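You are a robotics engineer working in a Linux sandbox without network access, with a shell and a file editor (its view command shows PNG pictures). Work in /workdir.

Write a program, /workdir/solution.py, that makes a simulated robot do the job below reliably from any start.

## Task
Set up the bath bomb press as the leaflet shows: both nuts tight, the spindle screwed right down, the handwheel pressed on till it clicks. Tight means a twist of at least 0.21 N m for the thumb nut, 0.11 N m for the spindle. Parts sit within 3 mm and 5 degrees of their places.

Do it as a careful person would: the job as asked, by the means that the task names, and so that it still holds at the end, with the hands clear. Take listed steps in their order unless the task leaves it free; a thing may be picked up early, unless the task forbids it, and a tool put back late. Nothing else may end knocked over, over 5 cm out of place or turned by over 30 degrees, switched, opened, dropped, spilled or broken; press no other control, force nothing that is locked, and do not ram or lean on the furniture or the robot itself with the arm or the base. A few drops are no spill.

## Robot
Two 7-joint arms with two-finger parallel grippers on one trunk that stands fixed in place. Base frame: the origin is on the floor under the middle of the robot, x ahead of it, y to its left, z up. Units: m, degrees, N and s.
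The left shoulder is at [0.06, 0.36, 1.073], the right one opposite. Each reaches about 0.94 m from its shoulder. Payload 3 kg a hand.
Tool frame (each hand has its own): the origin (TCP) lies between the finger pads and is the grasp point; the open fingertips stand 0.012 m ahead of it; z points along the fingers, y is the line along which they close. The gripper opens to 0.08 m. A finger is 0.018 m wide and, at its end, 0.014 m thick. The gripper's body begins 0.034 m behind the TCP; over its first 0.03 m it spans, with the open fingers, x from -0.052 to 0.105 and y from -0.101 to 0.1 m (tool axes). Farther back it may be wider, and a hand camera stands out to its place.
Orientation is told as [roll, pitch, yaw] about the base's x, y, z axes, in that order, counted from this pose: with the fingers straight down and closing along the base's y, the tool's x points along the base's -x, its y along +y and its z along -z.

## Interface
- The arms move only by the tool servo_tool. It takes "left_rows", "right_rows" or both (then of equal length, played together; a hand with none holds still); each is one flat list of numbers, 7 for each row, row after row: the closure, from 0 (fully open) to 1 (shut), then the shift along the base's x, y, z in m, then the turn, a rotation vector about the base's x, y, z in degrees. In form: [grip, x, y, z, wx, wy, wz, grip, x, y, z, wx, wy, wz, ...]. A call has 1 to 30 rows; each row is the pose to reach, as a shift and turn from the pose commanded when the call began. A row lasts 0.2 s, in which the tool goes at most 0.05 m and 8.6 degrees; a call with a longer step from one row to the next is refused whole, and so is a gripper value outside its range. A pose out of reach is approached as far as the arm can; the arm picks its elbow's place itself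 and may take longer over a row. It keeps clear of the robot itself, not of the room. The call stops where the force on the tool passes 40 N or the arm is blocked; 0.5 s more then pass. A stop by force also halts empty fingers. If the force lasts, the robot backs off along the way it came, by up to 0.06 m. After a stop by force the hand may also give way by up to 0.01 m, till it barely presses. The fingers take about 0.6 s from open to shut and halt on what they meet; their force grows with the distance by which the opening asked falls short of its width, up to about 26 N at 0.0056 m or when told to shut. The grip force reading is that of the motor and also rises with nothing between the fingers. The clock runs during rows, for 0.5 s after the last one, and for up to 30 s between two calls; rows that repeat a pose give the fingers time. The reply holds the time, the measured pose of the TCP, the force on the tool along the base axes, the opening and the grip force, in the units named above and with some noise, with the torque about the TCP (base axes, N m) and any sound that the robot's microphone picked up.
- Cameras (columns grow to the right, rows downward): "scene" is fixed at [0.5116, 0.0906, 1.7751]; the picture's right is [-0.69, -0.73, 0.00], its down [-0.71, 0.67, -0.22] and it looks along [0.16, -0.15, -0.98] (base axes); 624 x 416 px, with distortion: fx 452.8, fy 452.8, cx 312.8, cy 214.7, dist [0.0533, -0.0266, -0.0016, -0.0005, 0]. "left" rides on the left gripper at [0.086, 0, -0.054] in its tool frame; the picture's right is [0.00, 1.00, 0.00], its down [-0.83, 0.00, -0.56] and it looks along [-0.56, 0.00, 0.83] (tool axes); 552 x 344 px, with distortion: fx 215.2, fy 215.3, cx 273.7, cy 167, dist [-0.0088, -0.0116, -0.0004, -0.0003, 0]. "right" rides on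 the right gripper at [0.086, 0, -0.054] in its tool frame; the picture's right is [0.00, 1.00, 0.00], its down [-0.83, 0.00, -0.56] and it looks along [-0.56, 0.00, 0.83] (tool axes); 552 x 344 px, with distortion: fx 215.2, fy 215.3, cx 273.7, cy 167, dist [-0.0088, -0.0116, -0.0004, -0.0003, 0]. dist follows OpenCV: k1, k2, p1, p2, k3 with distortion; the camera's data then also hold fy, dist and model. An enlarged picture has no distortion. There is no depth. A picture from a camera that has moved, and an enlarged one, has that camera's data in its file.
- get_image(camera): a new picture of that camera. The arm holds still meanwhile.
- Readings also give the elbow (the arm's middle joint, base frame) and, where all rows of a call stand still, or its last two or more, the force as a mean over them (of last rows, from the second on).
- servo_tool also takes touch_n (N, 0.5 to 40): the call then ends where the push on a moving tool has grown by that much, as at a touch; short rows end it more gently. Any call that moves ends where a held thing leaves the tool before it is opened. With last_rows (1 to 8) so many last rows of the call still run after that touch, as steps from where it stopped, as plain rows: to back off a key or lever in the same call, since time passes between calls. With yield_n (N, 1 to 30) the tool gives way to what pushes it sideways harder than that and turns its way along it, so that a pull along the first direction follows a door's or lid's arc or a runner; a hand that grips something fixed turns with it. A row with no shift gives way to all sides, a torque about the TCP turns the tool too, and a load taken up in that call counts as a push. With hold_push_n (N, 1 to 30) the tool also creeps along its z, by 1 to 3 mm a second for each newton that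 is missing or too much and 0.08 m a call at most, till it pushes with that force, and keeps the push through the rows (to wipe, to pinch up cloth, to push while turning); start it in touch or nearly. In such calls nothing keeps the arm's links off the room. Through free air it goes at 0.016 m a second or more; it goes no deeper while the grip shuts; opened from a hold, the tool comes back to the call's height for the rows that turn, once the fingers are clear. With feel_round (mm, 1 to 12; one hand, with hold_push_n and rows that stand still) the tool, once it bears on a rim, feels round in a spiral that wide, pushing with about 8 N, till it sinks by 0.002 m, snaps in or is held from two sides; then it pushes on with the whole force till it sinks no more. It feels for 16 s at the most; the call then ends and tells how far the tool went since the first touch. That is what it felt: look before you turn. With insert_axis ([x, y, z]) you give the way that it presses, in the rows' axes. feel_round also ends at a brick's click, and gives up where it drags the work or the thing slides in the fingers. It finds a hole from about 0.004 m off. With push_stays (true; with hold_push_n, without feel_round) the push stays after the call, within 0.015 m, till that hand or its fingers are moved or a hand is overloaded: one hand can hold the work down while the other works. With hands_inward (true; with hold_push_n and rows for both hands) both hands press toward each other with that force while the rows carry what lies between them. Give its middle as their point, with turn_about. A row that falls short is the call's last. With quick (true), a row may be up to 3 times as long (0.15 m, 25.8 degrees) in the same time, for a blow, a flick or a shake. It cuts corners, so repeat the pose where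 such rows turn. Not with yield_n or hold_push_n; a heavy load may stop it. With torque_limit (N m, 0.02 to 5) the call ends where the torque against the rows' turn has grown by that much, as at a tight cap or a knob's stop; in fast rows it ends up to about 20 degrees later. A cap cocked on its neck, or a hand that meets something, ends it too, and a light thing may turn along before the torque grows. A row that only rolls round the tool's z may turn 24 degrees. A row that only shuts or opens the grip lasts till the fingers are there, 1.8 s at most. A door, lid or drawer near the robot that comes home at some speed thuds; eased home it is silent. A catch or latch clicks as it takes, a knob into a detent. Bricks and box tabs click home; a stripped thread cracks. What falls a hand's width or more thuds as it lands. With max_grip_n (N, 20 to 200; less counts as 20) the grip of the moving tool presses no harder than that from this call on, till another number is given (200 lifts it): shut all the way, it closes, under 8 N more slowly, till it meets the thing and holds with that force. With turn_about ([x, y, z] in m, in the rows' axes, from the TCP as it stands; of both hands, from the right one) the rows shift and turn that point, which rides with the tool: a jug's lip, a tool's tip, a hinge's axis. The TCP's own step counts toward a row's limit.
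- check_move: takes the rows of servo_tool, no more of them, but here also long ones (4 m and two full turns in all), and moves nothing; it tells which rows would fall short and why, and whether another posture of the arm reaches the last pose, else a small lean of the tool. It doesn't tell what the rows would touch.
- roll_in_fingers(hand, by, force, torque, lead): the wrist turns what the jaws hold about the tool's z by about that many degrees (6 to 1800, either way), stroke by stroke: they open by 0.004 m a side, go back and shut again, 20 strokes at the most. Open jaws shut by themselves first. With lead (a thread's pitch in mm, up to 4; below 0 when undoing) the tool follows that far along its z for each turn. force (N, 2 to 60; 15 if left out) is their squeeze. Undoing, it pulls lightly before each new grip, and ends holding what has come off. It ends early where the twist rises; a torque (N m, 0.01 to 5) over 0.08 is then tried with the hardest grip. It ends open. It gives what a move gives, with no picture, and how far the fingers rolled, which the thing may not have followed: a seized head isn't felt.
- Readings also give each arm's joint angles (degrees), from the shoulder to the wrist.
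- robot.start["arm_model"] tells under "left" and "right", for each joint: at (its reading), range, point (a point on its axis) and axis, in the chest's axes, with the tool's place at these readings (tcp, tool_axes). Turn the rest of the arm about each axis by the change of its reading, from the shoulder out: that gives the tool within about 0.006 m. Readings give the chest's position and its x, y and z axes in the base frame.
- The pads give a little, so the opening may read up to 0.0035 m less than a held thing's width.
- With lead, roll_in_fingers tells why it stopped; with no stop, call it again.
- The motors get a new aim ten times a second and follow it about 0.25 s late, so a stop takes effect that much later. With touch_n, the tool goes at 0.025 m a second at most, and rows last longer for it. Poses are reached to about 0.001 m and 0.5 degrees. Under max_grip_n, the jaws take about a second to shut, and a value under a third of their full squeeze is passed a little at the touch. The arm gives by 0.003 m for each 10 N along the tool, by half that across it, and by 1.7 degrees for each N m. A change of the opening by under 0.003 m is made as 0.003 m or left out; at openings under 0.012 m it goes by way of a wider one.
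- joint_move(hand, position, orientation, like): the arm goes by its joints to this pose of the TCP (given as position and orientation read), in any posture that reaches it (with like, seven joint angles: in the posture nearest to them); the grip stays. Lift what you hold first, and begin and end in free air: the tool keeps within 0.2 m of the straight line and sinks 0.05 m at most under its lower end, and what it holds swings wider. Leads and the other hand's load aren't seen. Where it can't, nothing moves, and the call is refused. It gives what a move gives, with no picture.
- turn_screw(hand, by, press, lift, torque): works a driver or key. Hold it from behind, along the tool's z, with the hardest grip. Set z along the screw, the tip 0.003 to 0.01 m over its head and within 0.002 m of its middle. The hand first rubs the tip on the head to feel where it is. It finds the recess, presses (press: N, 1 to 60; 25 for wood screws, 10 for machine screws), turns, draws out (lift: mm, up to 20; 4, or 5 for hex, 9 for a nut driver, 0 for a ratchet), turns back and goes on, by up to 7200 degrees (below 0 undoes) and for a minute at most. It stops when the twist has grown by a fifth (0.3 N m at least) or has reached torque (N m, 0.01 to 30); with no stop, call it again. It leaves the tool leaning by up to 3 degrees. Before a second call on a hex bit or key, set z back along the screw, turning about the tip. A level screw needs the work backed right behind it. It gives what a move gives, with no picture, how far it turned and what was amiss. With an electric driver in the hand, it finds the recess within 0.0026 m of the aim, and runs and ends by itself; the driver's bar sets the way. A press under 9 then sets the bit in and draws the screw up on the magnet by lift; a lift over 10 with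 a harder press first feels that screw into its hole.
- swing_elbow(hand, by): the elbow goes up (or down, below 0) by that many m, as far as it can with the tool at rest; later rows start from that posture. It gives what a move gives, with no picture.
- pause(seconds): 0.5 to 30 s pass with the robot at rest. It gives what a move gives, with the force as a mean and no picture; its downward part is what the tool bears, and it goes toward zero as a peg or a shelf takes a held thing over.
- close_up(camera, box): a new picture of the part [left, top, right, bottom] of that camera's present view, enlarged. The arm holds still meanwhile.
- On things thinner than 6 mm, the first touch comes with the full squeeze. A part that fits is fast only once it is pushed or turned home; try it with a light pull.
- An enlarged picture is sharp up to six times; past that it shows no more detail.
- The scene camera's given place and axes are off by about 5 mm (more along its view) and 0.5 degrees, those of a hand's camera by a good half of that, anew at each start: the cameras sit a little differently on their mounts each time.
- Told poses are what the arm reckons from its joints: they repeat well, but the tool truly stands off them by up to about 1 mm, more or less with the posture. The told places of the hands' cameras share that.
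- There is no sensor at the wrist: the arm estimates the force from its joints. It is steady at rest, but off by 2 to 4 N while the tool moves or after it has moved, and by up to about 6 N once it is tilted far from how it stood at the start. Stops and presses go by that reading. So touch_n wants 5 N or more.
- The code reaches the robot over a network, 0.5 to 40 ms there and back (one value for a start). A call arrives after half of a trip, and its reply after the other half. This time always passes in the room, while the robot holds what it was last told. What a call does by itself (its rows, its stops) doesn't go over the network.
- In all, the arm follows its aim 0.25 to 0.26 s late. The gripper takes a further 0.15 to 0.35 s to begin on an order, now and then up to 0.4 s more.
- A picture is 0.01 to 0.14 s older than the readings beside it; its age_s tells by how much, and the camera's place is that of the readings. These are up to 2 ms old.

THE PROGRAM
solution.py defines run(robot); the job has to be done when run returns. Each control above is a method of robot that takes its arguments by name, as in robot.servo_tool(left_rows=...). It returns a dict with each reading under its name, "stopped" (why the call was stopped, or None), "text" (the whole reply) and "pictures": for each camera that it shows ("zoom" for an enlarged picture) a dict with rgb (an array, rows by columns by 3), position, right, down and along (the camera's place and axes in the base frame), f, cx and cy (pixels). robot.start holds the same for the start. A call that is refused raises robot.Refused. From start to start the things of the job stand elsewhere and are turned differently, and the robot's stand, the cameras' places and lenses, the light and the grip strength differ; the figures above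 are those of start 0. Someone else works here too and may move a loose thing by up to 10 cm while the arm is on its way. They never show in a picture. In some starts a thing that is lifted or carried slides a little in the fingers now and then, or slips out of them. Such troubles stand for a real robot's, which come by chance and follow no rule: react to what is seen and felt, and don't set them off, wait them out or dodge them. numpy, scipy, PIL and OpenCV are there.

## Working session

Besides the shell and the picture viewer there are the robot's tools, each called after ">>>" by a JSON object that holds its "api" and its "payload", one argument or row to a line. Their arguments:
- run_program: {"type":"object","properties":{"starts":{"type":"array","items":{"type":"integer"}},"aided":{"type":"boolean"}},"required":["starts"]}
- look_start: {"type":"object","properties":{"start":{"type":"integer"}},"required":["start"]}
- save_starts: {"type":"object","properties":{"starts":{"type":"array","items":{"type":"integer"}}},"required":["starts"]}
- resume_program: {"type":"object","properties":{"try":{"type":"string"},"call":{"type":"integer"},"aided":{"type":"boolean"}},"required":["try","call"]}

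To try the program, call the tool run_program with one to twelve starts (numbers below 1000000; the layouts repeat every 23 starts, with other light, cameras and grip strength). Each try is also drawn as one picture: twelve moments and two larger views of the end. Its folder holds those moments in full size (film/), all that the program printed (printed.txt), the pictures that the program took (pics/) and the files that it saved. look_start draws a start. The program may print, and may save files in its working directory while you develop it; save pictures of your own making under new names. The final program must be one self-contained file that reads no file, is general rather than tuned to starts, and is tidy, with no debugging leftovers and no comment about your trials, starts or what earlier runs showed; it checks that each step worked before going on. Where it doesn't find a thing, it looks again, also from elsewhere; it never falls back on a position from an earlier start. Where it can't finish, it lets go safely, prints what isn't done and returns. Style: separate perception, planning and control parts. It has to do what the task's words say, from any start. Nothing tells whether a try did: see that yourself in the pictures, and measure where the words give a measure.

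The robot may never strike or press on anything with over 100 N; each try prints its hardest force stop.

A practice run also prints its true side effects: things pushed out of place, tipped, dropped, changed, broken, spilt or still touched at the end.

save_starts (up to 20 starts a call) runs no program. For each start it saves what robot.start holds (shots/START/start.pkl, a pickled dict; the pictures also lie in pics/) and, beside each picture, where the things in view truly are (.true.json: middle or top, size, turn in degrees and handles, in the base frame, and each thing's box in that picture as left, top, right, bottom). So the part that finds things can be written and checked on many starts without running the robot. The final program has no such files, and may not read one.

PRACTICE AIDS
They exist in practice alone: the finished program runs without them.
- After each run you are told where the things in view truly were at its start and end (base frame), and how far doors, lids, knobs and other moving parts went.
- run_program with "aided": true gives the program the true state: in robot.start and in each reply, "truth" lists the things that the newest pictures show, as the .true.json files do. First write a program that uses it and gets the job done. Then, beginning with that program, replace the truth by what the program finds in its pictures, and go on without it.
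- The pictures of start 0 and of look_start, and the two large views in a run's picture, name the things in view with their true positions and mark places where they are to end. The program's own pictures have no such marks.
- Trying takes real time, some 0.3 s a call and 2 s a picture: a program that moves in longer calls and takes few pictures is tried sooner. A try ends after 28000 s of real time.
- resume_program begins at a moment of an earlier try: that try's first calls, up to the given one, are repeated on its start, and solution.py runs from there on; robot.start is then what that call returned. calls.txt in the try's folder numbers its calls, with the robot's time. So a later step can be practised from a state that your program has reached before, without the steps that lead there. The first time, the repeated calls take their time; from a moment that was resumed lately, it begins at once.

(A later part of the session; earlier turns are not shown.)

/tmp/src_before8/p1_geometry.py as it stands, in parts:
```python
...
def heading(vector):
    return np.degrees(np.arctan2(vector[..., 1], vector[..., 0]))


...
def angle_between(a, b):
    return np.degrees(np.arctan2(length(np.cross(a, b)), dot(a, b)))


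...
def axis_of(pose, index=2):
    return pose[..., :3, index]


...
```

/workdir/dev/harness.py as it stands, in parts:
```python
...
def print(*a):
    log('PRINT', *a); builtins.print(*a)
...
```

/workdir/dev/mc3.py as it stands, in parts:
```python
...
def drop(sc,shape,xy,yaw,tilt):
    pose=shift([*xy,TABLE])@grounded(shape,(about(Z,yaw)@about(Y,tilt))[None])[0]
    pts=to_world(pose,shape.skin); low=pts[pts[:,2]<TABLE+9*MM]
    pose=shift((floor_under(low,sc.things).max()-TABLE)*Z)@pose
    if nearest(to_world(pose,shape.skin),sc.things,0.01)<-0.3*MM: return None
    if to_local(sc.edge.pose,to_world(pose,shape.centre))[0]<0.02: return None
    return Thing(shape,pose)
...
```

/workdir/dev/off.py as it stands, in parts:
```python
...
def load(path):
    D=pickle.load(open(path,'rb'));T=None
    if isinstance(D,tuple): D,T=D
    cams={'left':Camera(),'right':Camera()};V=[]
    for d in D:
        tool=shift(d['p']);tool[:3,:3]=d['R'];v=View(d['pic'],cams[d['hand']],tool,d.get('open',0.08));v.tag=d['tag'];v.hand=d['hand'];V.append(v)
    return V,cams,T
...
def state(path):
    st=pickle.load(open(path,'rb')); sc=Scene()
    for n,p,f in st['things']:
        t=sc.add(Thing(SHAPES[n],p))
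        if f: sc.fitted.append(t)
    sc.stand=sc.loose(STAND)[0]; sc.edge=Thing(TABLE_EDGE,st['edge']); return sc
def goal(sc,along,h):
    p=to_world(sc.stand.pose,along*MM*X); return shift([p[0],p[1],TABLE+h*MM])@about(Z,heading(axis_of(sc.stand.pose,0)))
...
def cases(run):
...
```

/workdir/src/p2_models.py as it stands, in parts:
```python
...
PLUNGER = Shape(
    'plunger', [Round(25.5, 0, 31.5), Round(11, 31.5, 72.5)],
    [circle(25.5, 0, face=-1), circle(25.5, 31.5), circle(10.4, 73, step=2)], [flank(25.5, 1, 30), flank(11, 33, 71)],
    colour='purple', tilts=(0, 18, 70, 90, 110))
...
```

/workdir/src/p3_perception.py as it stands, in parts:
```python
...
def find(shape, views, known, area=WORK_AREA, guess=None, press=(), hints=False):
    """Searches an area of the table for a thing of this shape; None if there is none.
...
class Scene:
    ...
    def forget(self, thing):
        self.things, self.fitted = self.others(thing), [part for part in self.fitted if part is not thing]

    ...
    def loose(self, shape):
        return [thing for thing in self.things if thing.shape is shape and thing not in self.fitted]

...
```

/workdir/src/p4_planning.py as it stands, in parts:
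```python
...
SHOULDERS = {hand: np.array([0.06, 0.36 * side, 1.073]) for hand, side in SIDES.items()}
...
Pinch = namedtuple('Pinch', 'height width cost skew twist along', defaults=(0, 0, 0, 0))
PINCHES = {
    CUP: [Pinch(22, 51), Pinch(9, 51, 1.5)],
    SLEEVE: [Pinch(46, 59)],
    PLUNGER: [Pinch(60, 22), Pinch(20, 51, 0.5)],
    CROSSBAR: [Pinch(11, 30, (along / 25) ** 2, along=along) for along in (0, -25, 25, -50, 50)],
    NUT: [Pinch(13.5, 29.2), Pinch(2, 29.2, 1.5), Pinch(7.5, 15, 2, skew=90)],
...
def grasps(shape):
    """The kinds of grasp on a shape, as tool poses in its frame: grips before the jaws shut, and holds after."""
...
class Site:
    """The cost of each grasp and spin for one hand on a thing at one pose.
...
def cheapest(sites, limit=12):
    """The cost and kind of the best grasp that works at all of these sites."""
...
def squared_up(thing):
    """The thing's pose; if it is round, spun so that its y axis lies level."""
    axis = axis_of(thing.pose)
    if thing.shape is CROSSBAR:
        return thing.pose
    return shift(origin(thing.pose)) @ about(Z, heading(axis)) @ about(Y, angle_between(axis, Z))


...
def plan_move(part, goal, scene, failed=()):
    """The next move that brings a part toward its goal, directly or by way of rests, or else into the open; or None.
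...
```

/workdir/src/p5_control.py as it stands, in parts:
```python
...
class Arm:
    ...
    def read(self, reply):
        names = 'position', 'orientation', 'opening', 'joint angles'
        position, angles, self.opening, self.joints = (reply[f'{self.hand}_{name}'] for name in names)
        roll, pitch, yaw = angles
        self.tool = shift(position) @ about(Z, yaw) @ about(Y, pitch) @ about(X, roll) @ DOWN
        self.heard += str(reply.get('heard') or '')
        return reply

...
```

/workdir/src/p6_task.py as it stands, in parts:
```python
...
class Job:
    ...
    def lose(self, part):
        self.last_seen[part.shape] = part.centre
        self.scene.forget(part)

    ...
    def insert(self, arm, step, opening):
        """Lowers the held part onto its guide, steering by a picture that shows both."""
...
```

View /tmp/m.png

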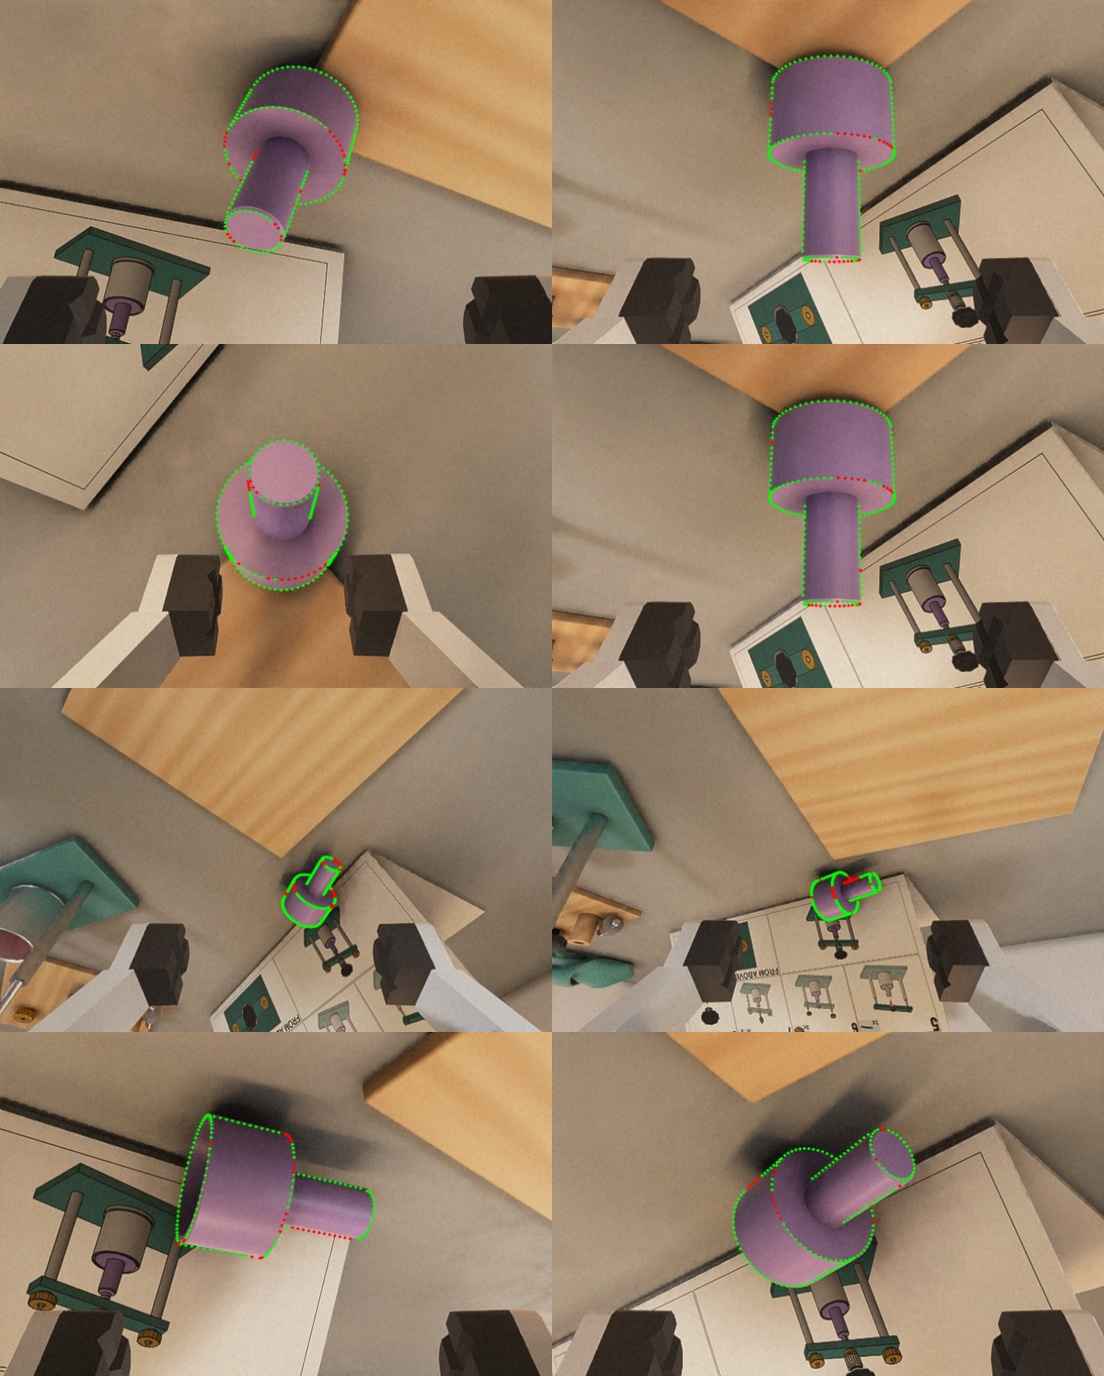

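```bash
cd /workdir && cat dev/mc3.py && cat > /tmp/a.py <<'E'
import sys; sys.path.insert(0,'dev')
from off import *
import off
C=cases('060_start45')
c=[c for c in C if c['o']==39][0]
r=find(c['S'],c['V'](),c['K'],*c['args'])
print(r.centre,axis_of(r.pose),heading(axis_of(r.pose)),heading(r.centre-SHOULDERS['left']))
sc=state('runs/060_start45/state_2.pkl'); p=sc.loose(PLUNGER)[0]; p.pose=r.pose
pickle.dump(r.pose,open('/tmp/pl45.pkl','wb'))
base=list(PINCHES[PLUNGER])
for name,extra in dict(none=[],t20=[Pinch(60,22,1.5,twist=20*s) for s in(-1,1)],t40=[Pinch(58,22,2.5,twist=40*s) for s in(-1,1)],t30=[Pinch(58,22,2.5,twist=30*s) for s in(-1,1)],end=[Pinch(36.3,72.5,2,skew=90)]).items():
    PINCHES[PLUNGER]=base+extra; grasps.cache_clear()
    t=time.time(); m=plan_move(p,goal(sc,0,46),sc)
    print(name,len(grasps(PLUNGER).costs),m and (m.hand,m.cost,angle_between(axis_of(m.pick),-Z),angle_between(axis_of(m.pick,1),Z),m.width,m.opening,m.final),time.time()-t)
E
python3 /tmp/a.py
```

```text
"""random placements of any part, whole chain of plans and routes, with jitter after rests"""
import sys; A=sys.argv[1:]; sys.argv=sys.argv[:1]
exec(open('/workdir/dev/off.py').read())
import re
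ST={CUP:(0,0,20,14),SLEEVE:(1,0,46,20),PLUNGER:(2,0,77,46),CROSSBAR:(3,0,165,135),NUT:(5,72,165,154.5),SPINDLE:(6,0,152,130),WHEEL:(7,0,184,174)}
def files(n):
    fs={}
    for f in sorted(glob.glob('/workdir/runs/0[4-9]*/state_%d.pkl'%n)): fs[int(re.search(r'start(\d+)',f).group(1))%23]=f
    return fs
def drop(sc,shape,xy,yaw,tilt):
    pose=shift([*xy,TABLE])@grounded(shape,(about(Z,yaw)@about(Y,tilt))[None])[0]
    pts=to_world(pose,shape.skin); low=pts[pts[:,2]<TABLE+9*MM]
    pose=shift((floor_under(low,sc.things).max()-TABLE)*Z)@pose
    if nearest(to_world(pose,shape.skin),sc.things,0.01)<-0.3*MM: return None
    if to_local(sc.edge.pose,to_world(pose,shape.centre))[0]<0.02: return None
    return Thing(shape,pose)
def chain(sc,p,rng):
    n,along,entry,rest=ST[p.shape]; out=[]; home=None
    for _ in range(5):
        hand=nearer_hand(p.centre); cur=parking(hand)
        for v in viewpoints(hand,p,sc.things,0.17,cur,2):
            if route(hand,cur,v,0.06,sc.things) is None: return False,out+['NOVIEWROUTE']
            cur=v
        g=goal(sc,along,rest); m=plan_move(p,g,sc)
        out.append('none' if m is None else '%s%.1f w%.0f l%.0f%s'%(m.hand[0],m.cost,m.width*1e3,angle_between(axis_of(m.pick),-Z),'F' if m.final else ''))
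        if (m is None or m.cost>7) and home is None and sc.loose(HOLDER) and length(p.centre-sc.loose(RAILS)[0].centre)<0.22:
            h=sc.loose(HOLDER)[0]; b=min(sc.loose(BOARD),key=lambda b:length(b.centre-h.centre))
            s=board_slide(b,sc.things,sc.edge); mv=[b,*sc.riders(b)]
            if length(s)>0.01 and plan_drag(h,s,sc.things,mv): home=1; sc.carry(mv,shift(s)); out.append('drag'); continue
        if m is None: return False,out
        if m.hand!=hand: cur=parking(m.hand)
        if route(m.hand,cur,m.pick@shift(-APPROACH*Z),m.opening,sc.things) is None: return False,out+['NOROUTE']
        held=Thing(p.shape,m.twist@relative(m.pick,p.pose)); others=sc.others(p)
        t=plan_placing(m.hand,held,m.opening,m.target,others)
        if t is None: return False,out+['NOPLACE']
        up=shift(((entry+15-rest)*MM if m.final else 0.025)*Z)@t
        if route(m.hand,shift(0.05*Z)@m.pick,up,m.width,others,held) is None: return False,out+['NOCARRY']
        if m.final: return True,out
        sc.forget(p); q=None; c=to_world(m.target,p.shape.centre); k=0
        while q is None and k<20: k+=1; q=drop(sc,p.shape,c[:2]+rng.normal(size=2)*0.012,heading(axis_of(m.target))+rng.normal()*8,angle_between(axis_of(m.target),Z))
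        p=sc.add(q or Thing(p.shape,m.target))
        if route(m.hand,t@shift(-APPROACH*Z),parking(m.hand),0.06,sc.things) is None: return False,out+['NOEXIT']
    return False,out
def case(shape,seed):
    rng=np.random.default_rng(seed); fs=files(ST[shape][0])
    while True:
        k=rng.choice(sorted(fs)); sc=state(fs[k]); L=sc.loose(shape)
        if not L or not sc.loose(WALL): continue
        c=L[0].centre; sc.forget(L[0])
        if rng.random()<0.5: xy=c[:2]+rng.uniform(0,0.1)*toward(rng.uniform(0,360))[:2]; tilt=shape.tilts[0]
        else:
            xy=(c+(sc.stand.centre-c)*rng.random())[:2]+rng.normal(size=2)*0.04
            tilt=rng.choice({CUP:[0,90,180],SLEEVE:[0,90],PLUNGER:[0,90],CROSSBAR:[0],NUT:[0,102,180],SPINDLE:[90,76],WHEEL:[0,97,180]}[shape])
        yaw=rng.uniform(-180,180); p=drop(sc,shape,xy,yaw,tilt)
        if p and min(length((p.centre-s)[:2]) for s in SHOULDERS.values())<0.88: return k,sc,sc.add(p),rng,'%s L%d %s y%.0f t%d'%(shape.name,k,p.centre.round(3),yaw,tilt)
if A:
    for seed in (range(int(A[0]),int(A[1])) if len(A)==2 else map(int,A[0].split(','))):
        shape=[SPINDLE,NUT,WHEEL,SPINDLE,CUP,SPINDLE,SLEEVE,NUT,PLUNGER,WHEEL,CROSSBAR][seed%11]
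        k,sc,p,rng,txt=case(shape,seed); t=time.time(); d=min(length((p.centre-s)[:2]) for s in SHOULDERS.values())
        ok,out=chain(sc,p,rng); print('ok  ' if ok else 'FAIL',seed,txt,'d%.2f'%d,' | '.join(out),'%.0fs'%(time.time()-t),flush=True)
[0.9297 0.2648 0.7649] [-0.1594  0.9872  0.0072] 99.17450103097602 -6.244945128213944
none 468 None 0.37662601470947266
t20 740 ('left', np.float64(8.277357557739323), np.float64(37.287094917409874), np.float64(104.2208817118646), np.float64(0.022), np.float64(0.039963375211261705), True) 3.571861505508423
t40 468 None 0.5238103866577148
t30 468 None 0.5225696563720703
end 676 ('left', np.float64(5.861261539800017), np.float64(30.00255984122869), np.float64(89.58846019229257), np.float64(0.0725), np.float64(0.0825), False) 5.910665035247803
```

```bash
cd /workdir && cat > /tmp/a.py <<'E'
import sys; sys.argv=sys.argv[:1]
exec(open('dev/mc3.py').read())
base=list(PINCHES[PLUNGER])
for name,extra in dict(none=[],t20=[Pinch(62,22,1.5,twist=20*s) for s in(-1,1)],both=[p for s in(-1,1) for p in (Pinch(62,22,1.5,twist=18*s),Pinch(65,22,2.5,twist=34*s))]).items():
    PINCHES[PLUNGER]=base+extra; grasps.cache_clear(); print(name,len(grasps(PLUNGER).costs))
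    for xy in ([0.9297,0.2648],[0.93,0.42],[0.95,0.42]):
        row=[]
        for yaw in range(0,360,15):
            sc=state('runs/060_start45/state_2.pkl'); sc.forget(sc.loose(PLUNGER)[0])
            p=drop(sc,PLUNGER,xy,yaw+9,90)
            if p is None: row.append('  -'); continue
            c=cheapest([Site('left',PLUNGER,squared_up(p),sc.things,grasps(PLUNGER))])[0]; row.append('%3.0f'%c)
        print(xy,' '.join(row))
E
python3 /tmp/a.py; grep -n "" runs/060_start45/calls.txt | sed -n 164,182p | cut -c1-100
```

```text
none 468
[0.9297, 0.2648]   -   -   4   5 inf inf inf   -   -   -   -   -   -   -   -   -   - inf inf inf   3   2   -   -
[0.93, 0.42]   2   1   1   2   4 inf inf inf   3   1   1   1   1   1   1   2 inf inf   4   4   3   2   1   1
[0.95, 0.42]   3   3 inf inf inf inf inf inf   5   3   3   3   3   3   4   5 inf inf inf inf inf   4   5   3
t20 736
[0.9297, 0.2648]   -   -   4   5 inf inf   5   -   -   -   -   -   -   -   -   -   -   6 inf inf   3   2   -   -
[0.93, 0.42]   2   1   1   2   4 inf inf   5   2   1   1   1   1   1   1   2   5 inf   4   4   3   2   1   1
[0.95, 0.42]   3   3 inf inf inf inf inf   6   5   3   3   3   3   3   3   4   6 inf inf inf inf   4   5   3
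both 960
[0.9297, 0.2648]   -   -   4   5   6   6   4   -   -   -   -   -   -   -   -   -   -   6 inf inf   3   2   -   -
[0.93, 0.42]   2   1   1   2   4 inf inf   4   2   1   1   1   1   1   1   2   4 inf   4   4   3   2   1   1
[0.95, 0.42]   3   3 inf inf inf inf inf   6   4   3   3   3   3   3   3   4   5 inf inf inf inf   4   5   3
164:164 291.0 s servo_tool
165:165 292.8 s servo_tool
166:166 293.4 s servo_tool
167:167 294.9 s pause
168:168 296.4 s servo_tool
169:169 297.7 s servo_tool
170:170 299.2 s pause
171:171 300.0 s joint_move
172:172 301.8 s servo_tool
173:173 305.5 s servo_tool
174:174 306.5 s joint_move
175:175 306.5 s close_up
176:176 311.9 s servo_tool
177:177 313.1 s servo_tool
178:178 314.3 s joint_move
179:179 314.3 s close_up
180:180 317.9 s servo_tool
181:181 317.9 s close_up
182:182 320.5 s servo_tool
```

```bash
cd /workdir && cat > /tmp/e.py <<'E'
import sys; sys.path.insert(0,'dev'); from sub import *
sub(4,"    PLUNGER: [Pinch(60, 22), Pinch(20, 51, 0.5)],\n","""    PLUNGER: [Pinch(60, 22), Pinch(20, 51, 0.5),
              *(pinch for side in (-1, 1) for pinch in (
                  Pinch(62, 22, 2, twist=18 * side), Pinch(65, 22, 3, twist=34 * side)))],
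""")
E
python3 /tmp/e.py; cat > /tmp/x.py <<'E'
p=j.scene.loose(PLUNGER)[0]; j.lose(p)
E
./build RESUME=/workdir/runs/060_start45/state_2.pkl EXTRA=/tmp/x.py STOP=3; cat build
```

```text
#!/usr/bin/env python
"""build [final | RESUME=path STOP=n EXTRA=file]"""
import sys,glob
src='\n\n'.join(open(f).read().rstrip('\n')+'\n' for f in sorted(glob.glob('/workdir/src/p*.py')))
if 'final' not in sys.argv:
    o=dict(a.split('=',1) for a in sys.argv[1:])
    extra=open(o['EXTRA']).read() if 'EXTRA' in o else ''
    extra=extra.replace("exec(open('/workdir/dev/fast.py').read(), globals())",open('/workdir/dev/fast.py').read()).replace('SEED',o.get('SEED','0')).replace('PROB',o.get('PROB','0.45'))
    if 'STOP' in o: extra+='\ndel STEPS[%s:]'%o['STOP']
    src+='\nRESUME=%r\nVERBOSE=%s\nEXTRA=%r\nATTEMPTS=%s\n'%(o.get('RESUME'),o.get('V',1),extra,o.get('ATTEMPTS','ATTEMPTS'))+open('/workdir/dev/harness.py').read()
compile(src,'solution.py','exec');open('/workdir/solution.py','w').write(src)
```

>>> {"api": "resume_program", "payload": {
  "try": "060_start45",
  "call": 179
}}

```text
start 45: the program ran to its end; ended at 446 s after 59 calls; force stops 0; side effects: none; picture: runs/061_start45/film.png
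truly, at the start (base frame, m): press stand middle [0.745, 0.086, 0.822], turned 56.0 degrees; pink mold cup middle [0.641, 0.361, 0.763], turned 16.0 degrees; mold sleeve middle [0.721, 0.452, 0.779], turned 156.0 degrees; purple plunger middle [0.879, 0.267, 0.782], turned 140.0 degrees; crossbar middle [0.758, -0.175, 0.768], turned -90.0 degrees; thumb nut middle [0.602, -0.165, 0.747], turned -177.0 degrees; thumb nut middle [0.683, -0.215, 0.757], turned -90.0 degrees; spindle middle [0.86, -0.101, 0.764], turned -79.0 degrees; black handwheel middle [0.838, -0.23, 0.763], turned -90.0 degrees; parts board middle [0.758, -0.175, 0.765], turned -90.0 degrees; parts board middle [0.783, 0.404, 0.745], turned -100.0 degrees; teal washcloth middle [0.955, -0.38, 0.763], its own corners [[0.95, -0.389, 0.743], [1.063, -0.402, 0.745], [1.004, -0.433, 0.776], [0.826, -0.407, 0.743]], 26% lying open
truly, at the end (base frame, m): press stand middle [0.665, 0.072, 0.822], turned 53.0 degrees; pink mold cup middle [0.665, 0.073, 0.77], turned -58.0 degrees; mold sleeve middle [0.665, 0.073, 0.789], turned 80.0 degrees; purple plunger middle [0.664, 0.074, 0.823], turned 168.0 degrees; crossbar middle [0.758, -0.175, 0.768], turned -90.0 degrees; thumb nut middle [0.602, -0.165, 0.747], turned -177.0 degrees; thumb nut middle [0.683, -0.215, 0.757], turned -90.0 degrees; spindle middle [0.86, -0.101, 0.764], turned -79.0 degrees; black handwheel middle [0.838, -0.23, 0.763], turned -90.0 degrees; door middle [0.05, -0.572, 0.999], turned to 0.0 degrees (shut 0.0, open 100.0)
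truly, parts that move: door turns from 0 (shut) to 100 (open) degrees: 0 at the start, 0 to 0 on the way, 0 at the end
The press is set up.
```

```bash
cd /workdir && cp /tmp/flip.pkl /tmp/flip0.pkl && python3 dev/flip.py | grep -v handwheel && python3 - <<'E'
import pickle
a={x[:4]:x for x in pickle.load(open('/tmp/flip0.pkl','rb'))}; b={x[:4]:x for x in pickle.load(open('/tmp/flip.pkl','rb'))}
print(len(a),len(b))
for k in a:
    if k not in b or abs(a[k][5]-b[k][5])>2: print(a[k],b.get(k))
E
./build
```

```text
find thumb nut 131 [1.95 2.19 2.29 2.49]
    ('find', 'thumb nut', '060_start64', 47, 2, 90, [4.85, 3.45, 4.86])
    ('find', 'thumb nut', '049_start50', 60, 2, 57, [5.47, 4.01, 5.47])
    ('find', 'thumb nut', '054_start49', 57, 2, 1, [6.12, 4.36, 6.14])
    ('find', 'thumb nut', '060_start66', 51, 2, 1, [3.87, 2.02, 3.74])
    ('find', 'thumb nut', '045_start27', 250, 2, 56, [5.6, 3.73, 5.6])
    ('find', 'thumb nut', '060_start41', 51, 2, 90, [5.2, 3.32, 5.2])
refit thumb nut 197 [1.106 1.44  1.6   1.988]
    ('refit', 'thumb nut', '060_start64', 113, 2, 1, [4.95, 5.36, 4.92])
    ('refit', 'thumb nut', '060_start64', 87, 2, 2, [4.62, 5.0, 4.62])
    ('refit', 'thumb nut', '060_start64', 74, 2, 2, [4.74, 5.0, 4.75])
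    ('refit', 'thumb nut', '060_start64', 100, 2, 1, [4.24, 4.42, 4.29])
    ('refit', 'thumb nut', '060_start64', 61, 2, 3, [4.82, 4.81, 4.81])
    ('refit', 'thumb nut', '060_start64', 59, 2, 2, [4.6, 4.56, 4.6])
gauge thumb nut 131 [0.815 1.18  1.5   2.14 ]
    ('gauge', 'thumb nut', '049_start53', 62, 2, 2, [2.7, 2.3, 2.7])
    ('gauge', 'thumb nut', '048_start35', 222, 2, 1, [2.92, 2.43, 2.92])
    ('gauge', 'thumb nut', '046_start38', 267, 2, 3, [1.42, 0.93, 1.38])
    ('gauge', 'thumb nut', '060_start39', 72, 2, 1, [3.14, 2.39, 3.09])
    ('gauge', 'thumb nut', '054_start61', 58, 2, 1, [2.98, 2.22, 2.99])
    ('gauge', 'thumb nut', '060_start100', 60, 2, 0, [2.49, 1.71, 2.44])
689 689
('gauge', 'thumb nut', '060_start64', 51, 2, 1, [2.53, 4.4, 2.45]) ('gauge', 'thumb nut', '060_start64', 51, 2, 179, [4.44, 2.48, 4.39])
```

>>> {"api": "run_program", "payload": {
  "starts": [64,62,65,68,69,74,75,78,79,80,81,82]
}}

```text
start 64: the program ran to its end; ended at 1606 s after 627 calls; force stops 0; side effects: none; picture: runs/062_start64/film.png
truly, at the start (base frame, m): press stand middle [0.708, 0.008, 0.822], turned 21.0 degrees; pink mold cup middle [0.632, 0.211, 0.764], turned 39.0 degrees; mold sleeve middle [0.796, 0.31, 0.779], turned 98.0 degrees; purple plunger middle [0.822, 0.141, 0.782], turned -80.0 degrees; crossbar middle [0.758, -0.275, 0.768], turned -90.0 degrees; thumb nut middle [0.672, -0.246, 0.757], turned 5.0 degrees; thumb nut middle [0.624, -0.318, 0.754], turned 93.0 degrees; spindle middle [0.903, -0.288, 0.753], turned -86.0 degrees; black handwheel middle [0.838, -0.33, 0.763], turned -90.0 degrees; parts board middle [0.758, -0.275, 0.765], turned -90.0 degrees; parts board middle [0.762, 0.277, 0.745],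 turned -91.0 degrees
truly, at the end (base frame, m): press stand middle [0.676, -0.038, 0.822], turned 22.0 degrees; pink mold cup middle [0.677, -0.038, 0.77], turned 80.0 degrees; mold sleeve middle [0.677, -0.038, 0.789], turned 100.0 degrees; purple plunger middle [0.677, -0.038, 0.823], turned -22.0 degrees; crossbar middle [0.676, -0.039, 0.883], turned -158.0 degrees; thumb nut middle [0.609, -0.066, 0.894], turned -15.0 degrees; thumb nut middle [0.743, -0.011, 0.894], turned -43.0 degrees; spindle middle [0.676, -0.039, 0.892], turned -147.0 degrees; black handwheel middle [0.676, -0.039, 0.926], turned -52.0 degrees
The press is set up.

start 62: the program ran to its end; ended at 1323 s after 516 calls; force stops 0; side effects: none; picture: runs/062_start62/film.png
truly, at the start (base frame, m): press stand middle [0.716, 0.106, 0.822], turned -56.0 degrees; pink mold cup middle [0.655, 0.274, 0.766], turned -161.0 degrees; mold sleeve middle [0.708, 0.521, 0.769], turned -161.0 degrees; purple plunger middle [0.812, 0.306, 0.787], turned -90.0 degrees; crossbar middle [0.758, -0.175, 0.768], turned -90.0 degrees; thumb nut middle [0.666, -0.087, 0.757], turned -7.0 degrees; thumb nut middle [0.613, -0.169, 0.747], turned -54.0 degrees; spindle middle [0.811, -0.132, 0.764], turned 120.0 degrees; black handwheel middle [0.838, -0.23, 0.763], turned -90.0 degrees; parts board middle [0.747, 0.356, 0.745], turned -90.0 degrees; parts board middle [0.758, -0.175, 0.765], turned -90.0 degrees
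truly, at the end (base frame, m): press stand middle [0.682, 0.081, 0.822], turned -55.0 degrees; pink mold cup middle [0.682, 0.081, 0.77], turned -154.0 degrees; mold sleeve middle [0.682, 0.08, 0.789], turned -172.0 degrees; purple plunger middle [0.682, 0.08, 0.823], turned -89.0 degrees; crossbar middle [0.682, 0.081, 0.883], turned -55.0 degrees; thumb nut middle [0.722, 0.022, 0.894], turned -1.0 degrees; thumb nut middle [0.641, 0.141, 0.894], turned -15.0 degrees; spindle middle [0.682, 0.081, 0.892], turned -118.0 degrees; black handwheel middle [0.682, 0.081, 0.926], turned -54.0 degrees; door middle [0.05, -0.572, 0.999], turned to 0.0 degrees (shut 0.0, open 100.0)
truly, parts that move: door turns from 0 (shut) to 100 (open) degrees: 0 at the start, 0 to 0 on the way, 0 at the end
The press is set up.

start 65: the program ran to its end; ended at 1362 s after 573 calls; force stops 0; side effects: none; picture: runs/062_start65/film.png
truly, at the start (base frame, m): press stand middle [0.736, 0.105, 0.822], turned -33.0 degrees; pink mold cup middle [0.678, 0.317, 0.766], turned 96.0 degrees; mold sleeve middle [0.728, 0.412, 0.779], turned 29.0 degrees; purple plunger middle [0.883, 0.248, 0.782], turned -113.0 degrees; crossbar middle [0.758, -0.175, 0.768], turned -90.0 degrees; thumb nut middle [0.617, -0.12, 0.747], turned -150.0 degrees; thumb nut middle [0.613, -0.225, 0.747], turned -49.0 degrees; spindle middle [0.846, -0.16, 0.764], turned 142.0 degrees; black handwheel middle [0.838, -0.23, 0.763], turned -90.0 degrees; parts board middle [0.758, -0.175, 0.765], turned -90.0 degrees; parts board middle [0.773, 0.375, 0.745], turned -90.0 degrees; teal washcloth middle [0.955, -0.38, 0.763], its own corners [[0.95, -0.389, 0.743], [1.063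, -0.402, 0.745], [1.004, -0.433, 0.776], [0.826, -0.407, 0.743]], 26% lying open
truly, at the end (base frame, m): press stand middle [0.679, 0.055, 0.822], turned -34.0 degrees; pink mold cup middle [0.679, 0.055, 0.77], turned 14.0 degrees; mold sleeve middle [0.68, 0.056, 0.789], turned -26.0 degrees; purple plunger middle [0.68, 0.056, 0.823], turned 169.0 degrees; crossbar middle [0.678, 0.055, 0.883], turned 146.0 degrees; thumb nut middle [0.739, 0.015, 0.894], turned 171.0 degrees; thumb nut middle [0.619, 0.095, 0.894], turned -4.0 degrees; spindle middle [0.678, 0.055, 0.892], turned -131.0 degrees; black handwheel middle [0.678, 0.055, 0.926], turned -57.0 degrees; door middle [0.05, -0.572, 0.999], turned to 0.0 degrees (shut 0.0, open 100.0)
truly, parts that move: door turns from 0 (shut) to 100 (open) degrees: 0 at the start, 0 to 0 on the way, 0 at the end
The press is set up.

start 68: the program ran to its end; ended at 1548 s after 669 calls; force stops 0; side effects: none; picture: runs/062_start68/film.png
truly, at the start (base frame, m): press stand middle [0.745, 0.086, 0.822], turned 56.0 degrees; pink mold cup middle [0.641, 0.361, 0.763], turned 16.0 degrees; mold sleeve middle [0.721, 0.452, 0.779], turned 156.0 degrees; purple plunger middle [0.879, 0.267, 0.782], turned 140.0 degrees; crossbar middle [0.758, -0.175, 0.768], turned -90.0 degrees; thumb nut middle [0.602, -0.165, 0.747], turned -177.0 degrees; thumb nut middle [0.683, -0.215, 0.757], turned -90.0 degrees; spindle middle [0.86, -0.101, 0.764], turned -79.0 degrees; black handwheel middle [0.838, -0.23, 0.763], turned -90.0 degrees; parts board middle [0.758, -0.175, 0.765], turned -90.0 degrees; parts board middle [0.783, 0.404, 0.745], turned -100.0 degrees
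truly, at the end (base frame, m): press stand middle [0.664, 0.073, 0.822], turned 53.0 degrees; pink mold cup middle [0.664, 0.074, 0.77], turned -67.0 degrees; mold sleeve middle [0.664, 0.074, 0.789], turned 57.0 degrees; purple plunger middle [0.664, 0.075, 0.823], turned 158.0 degrees; crossbar middle [0.665, 0.073, 0.883], turned -128.0 degrees; thumb nut middle [0.707, 0.13, 0.894], turned -109.0 degrees; thumb nut middle [0.62, 0.016, 0.894], turned -102.0 degrees; spindle middle [0.665, 0.073, 0.892], turned -95.0 degrees; black handwheel middle [0.665, 0.073, 0.926], turned -51.0 degrees; door middle [0.05, -0.572, 0.999], turned to 0.0 degrees (shut 0.0, open 100.0)
truly, parts that move: door turns from 0 (shut) to 100 (open) degrees: 0 at the start, 0 to 0 on the way, 0 at the end
Trouble: the sleeve slipped out of the fingers.
Trouble: the plunger cannot be fitted as it is held.
Trouble: the thumb nut slipped out of the fingers.
The press is set up.

start 69: the program ran to its end; ended at 1399 s after 499 calls; force stops 0; side effects: none; picture: runs/062_start69/film.png
truly, at the start (base frame, m): press stand middle [0.711, -0.065, 0.822], turned -177.0 degrees; pink mold cup middle [0.589, 0.139, 0.756], turned -39.0 degrees; mold sleeve middle [0.761, 0.291, 0.779], turned -10.0 degrees; purple plunger middle [0.795, 0.118, 0.787], turned 138.0 degrees; crossbar middle [0.758, -0.325, 0.768], turned -90.0 degrees; thumb nut middle [0.675, -0.245, 0.757], turned 42.0 degrees; thumb nut middle [0.705, -0.322, 0.757], turned -19.0 degrees; spindle middle [0.869, -0.299, 0.764], turned 73.0 degrees; black handwheel middle [0.826, -0.43, 0.763], turned -16.0 degrees; parts board middle [0.733, 0.211, 0.745], turned -85.0 degrees;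 parts board middle [0.758, -0.325, 0.765], turned -90.0 degrees
truly, at the end (base frame, m): press stand middle [0.698, -0.074, 0.822], turned -177.0 degrees; pink mold cup middle [0.699, -0.075, 0.77], turned -59.0 degrees; mold sleeve middle [0.699, -0.075, 0.789], turned -22.0 degrees; purple plunger middle [0.699, -0.075, 0.823], turned 130.0 degrees; crossbar middle [0.698, -0.074, 0.883], turned -178.0 degrees; thumb nut middle [0.77, -0.071, 0.894], turned 31.0 degrees; thumb nut middle [0.626, -0.078, 0.894], turned -13.0 degrees; spindle middle [0.698, -0.074, 0.892], turned -41.0 degrees; black handwheel middle [0.698, -0.074, 0.926], turned 16.0 degrees
Trouble: the sleeve slipped out of the fingers.
The press is set up.

start 74: the program ran to its end; ended at 1903 s after 727 calls; force stops 0; side effects: none; picture: runs/062_start74/film.png
truly, at the start (base frame, m): press stand middle [0.751, 0.046, 0.822], turned -109.0 degrees; pink mold cup middle [0.622, 0.234, 0.762], turned 12.0 degrees; mold sleeve middle [0.77, 0.468, 0.774], turned -158.0 degrees; purple plunger middle [0.802, 0.132, 0.766], turned 163.0 degrees; crossbar middle [0.753, -0.216, 0.768], turned -86.0 degrees; thumb nut middle [0.629, -0.153, 0.757], turned 0.0 degrees; thumb nut middle [0.69, -0.266, 0.757], turned -19.0 degrees; spindle middle [0.805, -0.222, 0.764], turned 21.0 degrees; black handwheel middle [0.849, -0.294, 0.763], turned 55.0 degrees; parts board middle [0.753, -0.216, 0.765], turned -86.0 degrees; parts board middle [0.758, 0.325, 0.745], turned -90.0 degrees
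truly, at the end (base frame, m): press stand middle [0.664, 0.017, 0.822], turned -114.0 degrees; pink mold cup middle [0.664, 0.017, 0.77], turned 47.0 degrees; mold sleeve middle [0.664, 0.018, 0.789], turned -156.0 degrees; purple plunger middle [0.664, 0.018, 0.823], turned -99.0 degrees; crossbar middle [0.664, 0.017, 0.883], turned -114.0 degrees; thumb nut middle [0.635, -0.049, 0.894], turned -158.0 degrees; thumb nut middle [0.694, 0.082, 0.894], turned -18.0 degrees; spindle middle [0.664, 0.017, 0.892], turned 6.0 degrees; black handwheel middle [0.664, 0.017, 0.926], turned 91.0 degrees
Trouble: the cup slipped out of the fingers.
Trouble: the press is not where it was.
Trouble: the thumb nut slipped out of the fingers.
Trouble: the thumb nut slipped out of the fingers.
The press is set up.

start 75: the program ran to its end; ended at 1322 s after 494 calls; force stops 0; side effects: none; picture: runs/062_start75/film.png
truly, at the start (base frame, m): press stand middle [0.755, -0.008, 0.822], turned -116.0 degrees; pink mold cup middle [0.619, 0.223, 0.761], turned 17.0 degrees; mold sleeve middle [0.725, 0.377, 0.779], turned -120.0 degrees; purple plunger middle [0.815, 0.174, 0.787], turned -139.0 degrees; crossbar middle [0.758, -0.283, 0.768], turned -95.0 degrees; thumb nut middle [0.669, -0.218, 0.757], turned 71.0 degrees; thumb nut middle [0.695, -0.303, 0.757], turned 72.0 degrees; spindle middle [0.852, -0.275, 0.764], turned -23.0 degrees; black handwheel middle [0.851, -0.4, 0.763], turned 108.0 degrees; parts board middle [0.762, 0.284, 0.745], turned -88.0 degrees; parts board middle [0.758, -0.283, 0.765], turned -95.0 degrees
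truly, at the end (base frame, m): press stand middle [0.687, -0.029, 0.822], turned -114.0 degrees; pink mold cup middle [0.687, -0.028, 0.77], turned 39.0 degrees; mold sleeve middle [0.688, -0.028, 0.789], turned -179.0 degrees; purple plunger middle [0.688, -0.029, 0.823], turned 177.0 degrees; crossbar middle [0.688, -0.029, 0.883], turned -113.0 degrees; thumb nut middle [0.716, 0.037, 0.894], turned 66.0 degrees; thumb nut middle [0.659, -0.095, 0.894], turned 87.0 degrees; spindle middle [0.688, -0.029, 0.892], turned -101.0 degrees; black handwheel middle [0.688, -0.029, 0.926], turned 148.0 degrees
The press is set up.

start 78: the program ran to its end; ended at 1265 s after 469 calls; force stops 0; side effects: none; picture: runs/062_start78/film.png
truly, at the start (base frame, m): press stand middle [0.719, -0.001, 0.822], turned -64.0 degrees; pink mold cup middle [0.643, 0.24, 0.766], turned 81.0 degrees; mold sleeve middle [0.688, 0.426, 0.769], turned -8.0 degrees; purple plunger middle [0.872, 0.156, 0.782], turned -22.0 degrees; crossbar middle [0.76, -0.279, 0.768], turned -94.0 degrees; thumb nut middle [0.71, -0.189, 0.757], turned 46.0 degrees; thumb nut middle [0.704, -0.268, 0.757], turned -84.0 degrees; spindle middle [0.812, -0.228, 0.764], turned -117.0 degrees; black handwheel middle [0.837, -0.339, 0.763], turned -94.0 degrees; parts board middle [0.755, 0.276, 0.745], turned -87.0 degrees; parts board middle [0.76, -0.279, 0.765], turned -94.0 degrees
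truly, at the end (base frame, m): press stand middle [0.719, -0.001, 0.822], turned -64.0 degrees; pink mold cup middle [0.718, -0.001, 0.77], turned 84.0 degrees; mold sleeve middle [0.718, -0.001, 0.789], turned -16.0 degrees; purple plunger middle [0.717, -0.001, 0.823], turned 56.0 degrees; crossbar middle [0.719, -0.001, 0.883], turned -64.0 degrees; thumb nut middle [0.75, -0.066, 0.894], turned 50.0 degrees; thumb nut middle [0.687, 0.064, 0.894], turned -57.0 degrees; spindle middle [0.719, -0.001, 0.892], turned 19.0 degrees; black handwheel middle [0.719, -0.001, 0.926], turned -71.0 degrees
The press is set up.

start 79: the program ran to its end; ended at 1310 s after 477 calls; force stops 0; side effects: none; picture: runs/062_start79/film.png
truly, at the start (base frame, m): press stand middle [0.789, -0.104, 0.822], turned 92.0 degrees; pink mold cup middle [0.784, 0.125, 0.766], turned 125.0 degrees; mold sleeve middle [0.774, 0.327, 0.775], turned 57.0 degrees; purple plunger middle [0.866, 0.11, 0.787], turned 67.0 degrees; crossbar middle [0.808, -0.375, 0.768], turned -90.0 degrees; thumb nut middle [0.741, -0.398, 0.757], turned -110.0 degrees; thumb nut middle [0.654, -0.42, 0.747], turned 11.0 degrees; spindle middle [0.86, -0.352, 0.764], turned 2.0 degrees; black handwheel middle [0.906, -0.428, 0.763], turned 31.0 degrees; parts board middle [0.808, -0.375, 0.765], turned -90.0 degrees; parts board middle [0.802, 0.187, 0.745], turned -98.0 degrees
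truly, at the end (base frame, m): press stand middle [0.718, -0.071, 0.822], turned 96.0 degrees; pink mold cup middle [0.717, -0.071, 0.77], turned 110.0 degrees; mold sleeve middle [0.716, -0.07, 0.789], turned -66.0 degrees; purple plunger middle [0.716, -0.07, 0.823], turned 27.0 degrees; crossbar middle [0.718, -0.072, 0.883], turned -84.0 degrees; thumb nut middle [0.725, -0.142, 0.894], turned -54.0 degrees; thumb nut middle [0.71, 0.001, 0.894], turned 12.0 degrees; spindle middle [0.718, -0.072, 0.892], turned 164.0 degrees; black handwheel middle [0.718, -0.072, 0.926], turned -9.0 degrees
The press is set up.

start 80: the program ran to its end; ended at 1453 s after 549 calls; force stops 0; side effects: none; picture: runs/062_start80/film.png
truly, at the start (base frame, m): press stand middle [0.746, -0.008, 0.822], turned -52.0 degrees; pink mold cup middle [0.741, 0.219, 0.766], turned -40.0 degrees; mold sleeve middle [0.852, 0.393, 0.779], turned 79.0 degrees; purple plunger middle [0.896, 0.167, 0.782], turned -59.0 degrees; crossbar middle [0.758, -0.275, 0.768], turned -90.0 degrees; thumb nut middle [0.625, -0.199, 0.749], turned -28.0 degrees; thumb nut middle [0.608, -0.308, 0.747], turned 91.0 degrees; spindle middle [0.885, -0.245, 0.755], turned -50.0 degrees; black handwheel middle [0.827, -0.367, 0.763], turned 145.0 degrees; parts board middle [0.758, -0.275, 0.765], turned -90.0 degrees; parts board middle [0.783, 0.283, 0.745], turned -93.0 degrees
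truly, at the end (base frame, m): press stand middle [0.728, -0.018, 0.822], turned -52.0 degrees; pink mold cup middle [0.728, -0.018, 0.77], turned -24.0 degrees; mold sleeve middle [0.729, -0.017, 0.789], turned -6.0 degrees; purple plunger middle [0.729, -0.017, 0.823], turned -14.0 degrees; crossbar middle [0.728, -0.018, 0.883], turned 128.0 degrees; thumb nut middle [0.772, -0.075, 0.894], turned 100.0 degrees; thumb nut middle [0.684, 0.039, 0.894], turned 157.0 degrees; spindle middle [0.728, -0.018, 0.892], turned -57.0 degrees; black handwheel middle [0.728, -0.018, 0.926], turned -179.0 degrees
Trouble: the crossbar slipped out of the fingers.
The press is set up.

start 81: the program ran to its end; ended at 1867 s after 792 calls; force stops 1, the hardest at 40 N; side effects: none; picture: runs/062_start81/film.png
truly, at the start (base frame, m): press stand middle [0.745, 0.036, 0.822], turned -151.0 degrees; pink mold cup middle [0.666, 0.246, 0.766], turned -156.0 degrees; mold sleeve middle [0.786, 0.344, 0.779], turned -2.0 degrees; purple plunger middle [0.818, 0.242, 0.787], turned -78.0 degrees; crossbar middle [0.761, -0.229, 0.768], turned -89.0 degrees; thumb nut middle [0.697, -0.153, 0.757], turned -29.0 degrees; thumb nut middle [0.612, -0.257, 0.747], turned -113.0 degrees; spindle middle [0.9, -0.141, 0.754], turned 36.0 degrees; black handwheel middle [0.839, -0.341, 0.763], turned 79.0 degrees; parts board middle [0.763, 0.318, 0.745], turned -100.0 degrees; parts board middle [0.761, -0.229, 0.765], turned -89.0 degrees
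truly, at the end (base frame, m): press stand middle [0.67, -0.02, 0.822], turned -151.0 degrees; pink mold cup middle [0.669, -0.02, 0.77], turned -142.0 degrees; mold sleeve middle [0.669, -0.021, 0.789], turned 8.0 degrees; purple plunger middle [0.669, -0.02, 0.823], turned -71.0 degrees; crossbar middle [0.669, -0.019, 0.883], turned -152.0 degrees; thumb nut middle [0.733, 0.015, 0.894], turned -17.0 degrees; thumb nut middle [0.606, -0.054, 0.894], turned 22.0 degrees; spindle middle [0.669, -0.019, 0.892], turned -126.0 degrees; black handwheel middle [0.669, -0.019, 0.926], turned 54.0 degrees
Trouble: the thumb nut slipped out of the fingers.
Trouble: the thumb nut has been moved.
Trouble: the thumb nut slipped out of the fingers.
Trouble: the handwheel slipped out of the fingers.
The press is set up.

start 82: the program ran to its end; ended at 1309 s after 499 calls; force stops 0; side effects: none; picture: runs/062_start82/film.png
truly, at the start (base frame, m): press stand middle [0.709, -0.013, 0.822], turned 140.0 degrees; pink mold cup middle [0.643, 0.194, 0.766], turned 127.0 degrees; mold sleeve middle [0.707, 0.317, 0.779], turned -91.0 degrees; purple plunger middle [0.809, 0.234, 0.787], turned -90.0 degrees; crossbar middle [0.758, -0.275, 0.768], turned -90.0 degrees; thumb nut middle [0.67, -0.197, 0.757], turned 64.0 degrees; thumb nut middle [0.616, -0.281, 0.747], turned -4.0 degrees; spindle middle [0.91, -0.252, 0.753], turned -94.0 degrees; black handwheel middle [0.835, -0.347, 0.763], turned -110.0 degrees; parts board middle [0.744, 0.284, 0.745], turned -90.0 degrees; parts board middle [0.758, -0.275, 0.765], turned -90.0 degrees
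truly, at the end (base frame, m): press stand middle [0.709, -0.014, 0.822], turned 140.0 degrees; pink mold cup middle [0.71, -0.014, 0.77], turned 105.0 degrees; mold sleeve middle [0.71, -0.014, 0.789], turned -139.0 degrees; purple plunger middle [0.711, -0.015, 0.823], turned -137.0 degrees; crossbar middle [0.708, -0.013, 0.883], turned 140.0 degrees; thumb nut middle [0.764, -0.06, 0.894], turned 56.0 degrees; thumb nut middle [0.654, 0.033, 0.894], turned 24.0 degrees; spindle middle [0.708, -0.013, 0.892], turned -32.0 degrees; black handwheel middle [0.708, -0.013, 0.926], turned -71.0 degrees
Trouble: the sleeve slipped out of the fingers.
The press is set up.
```

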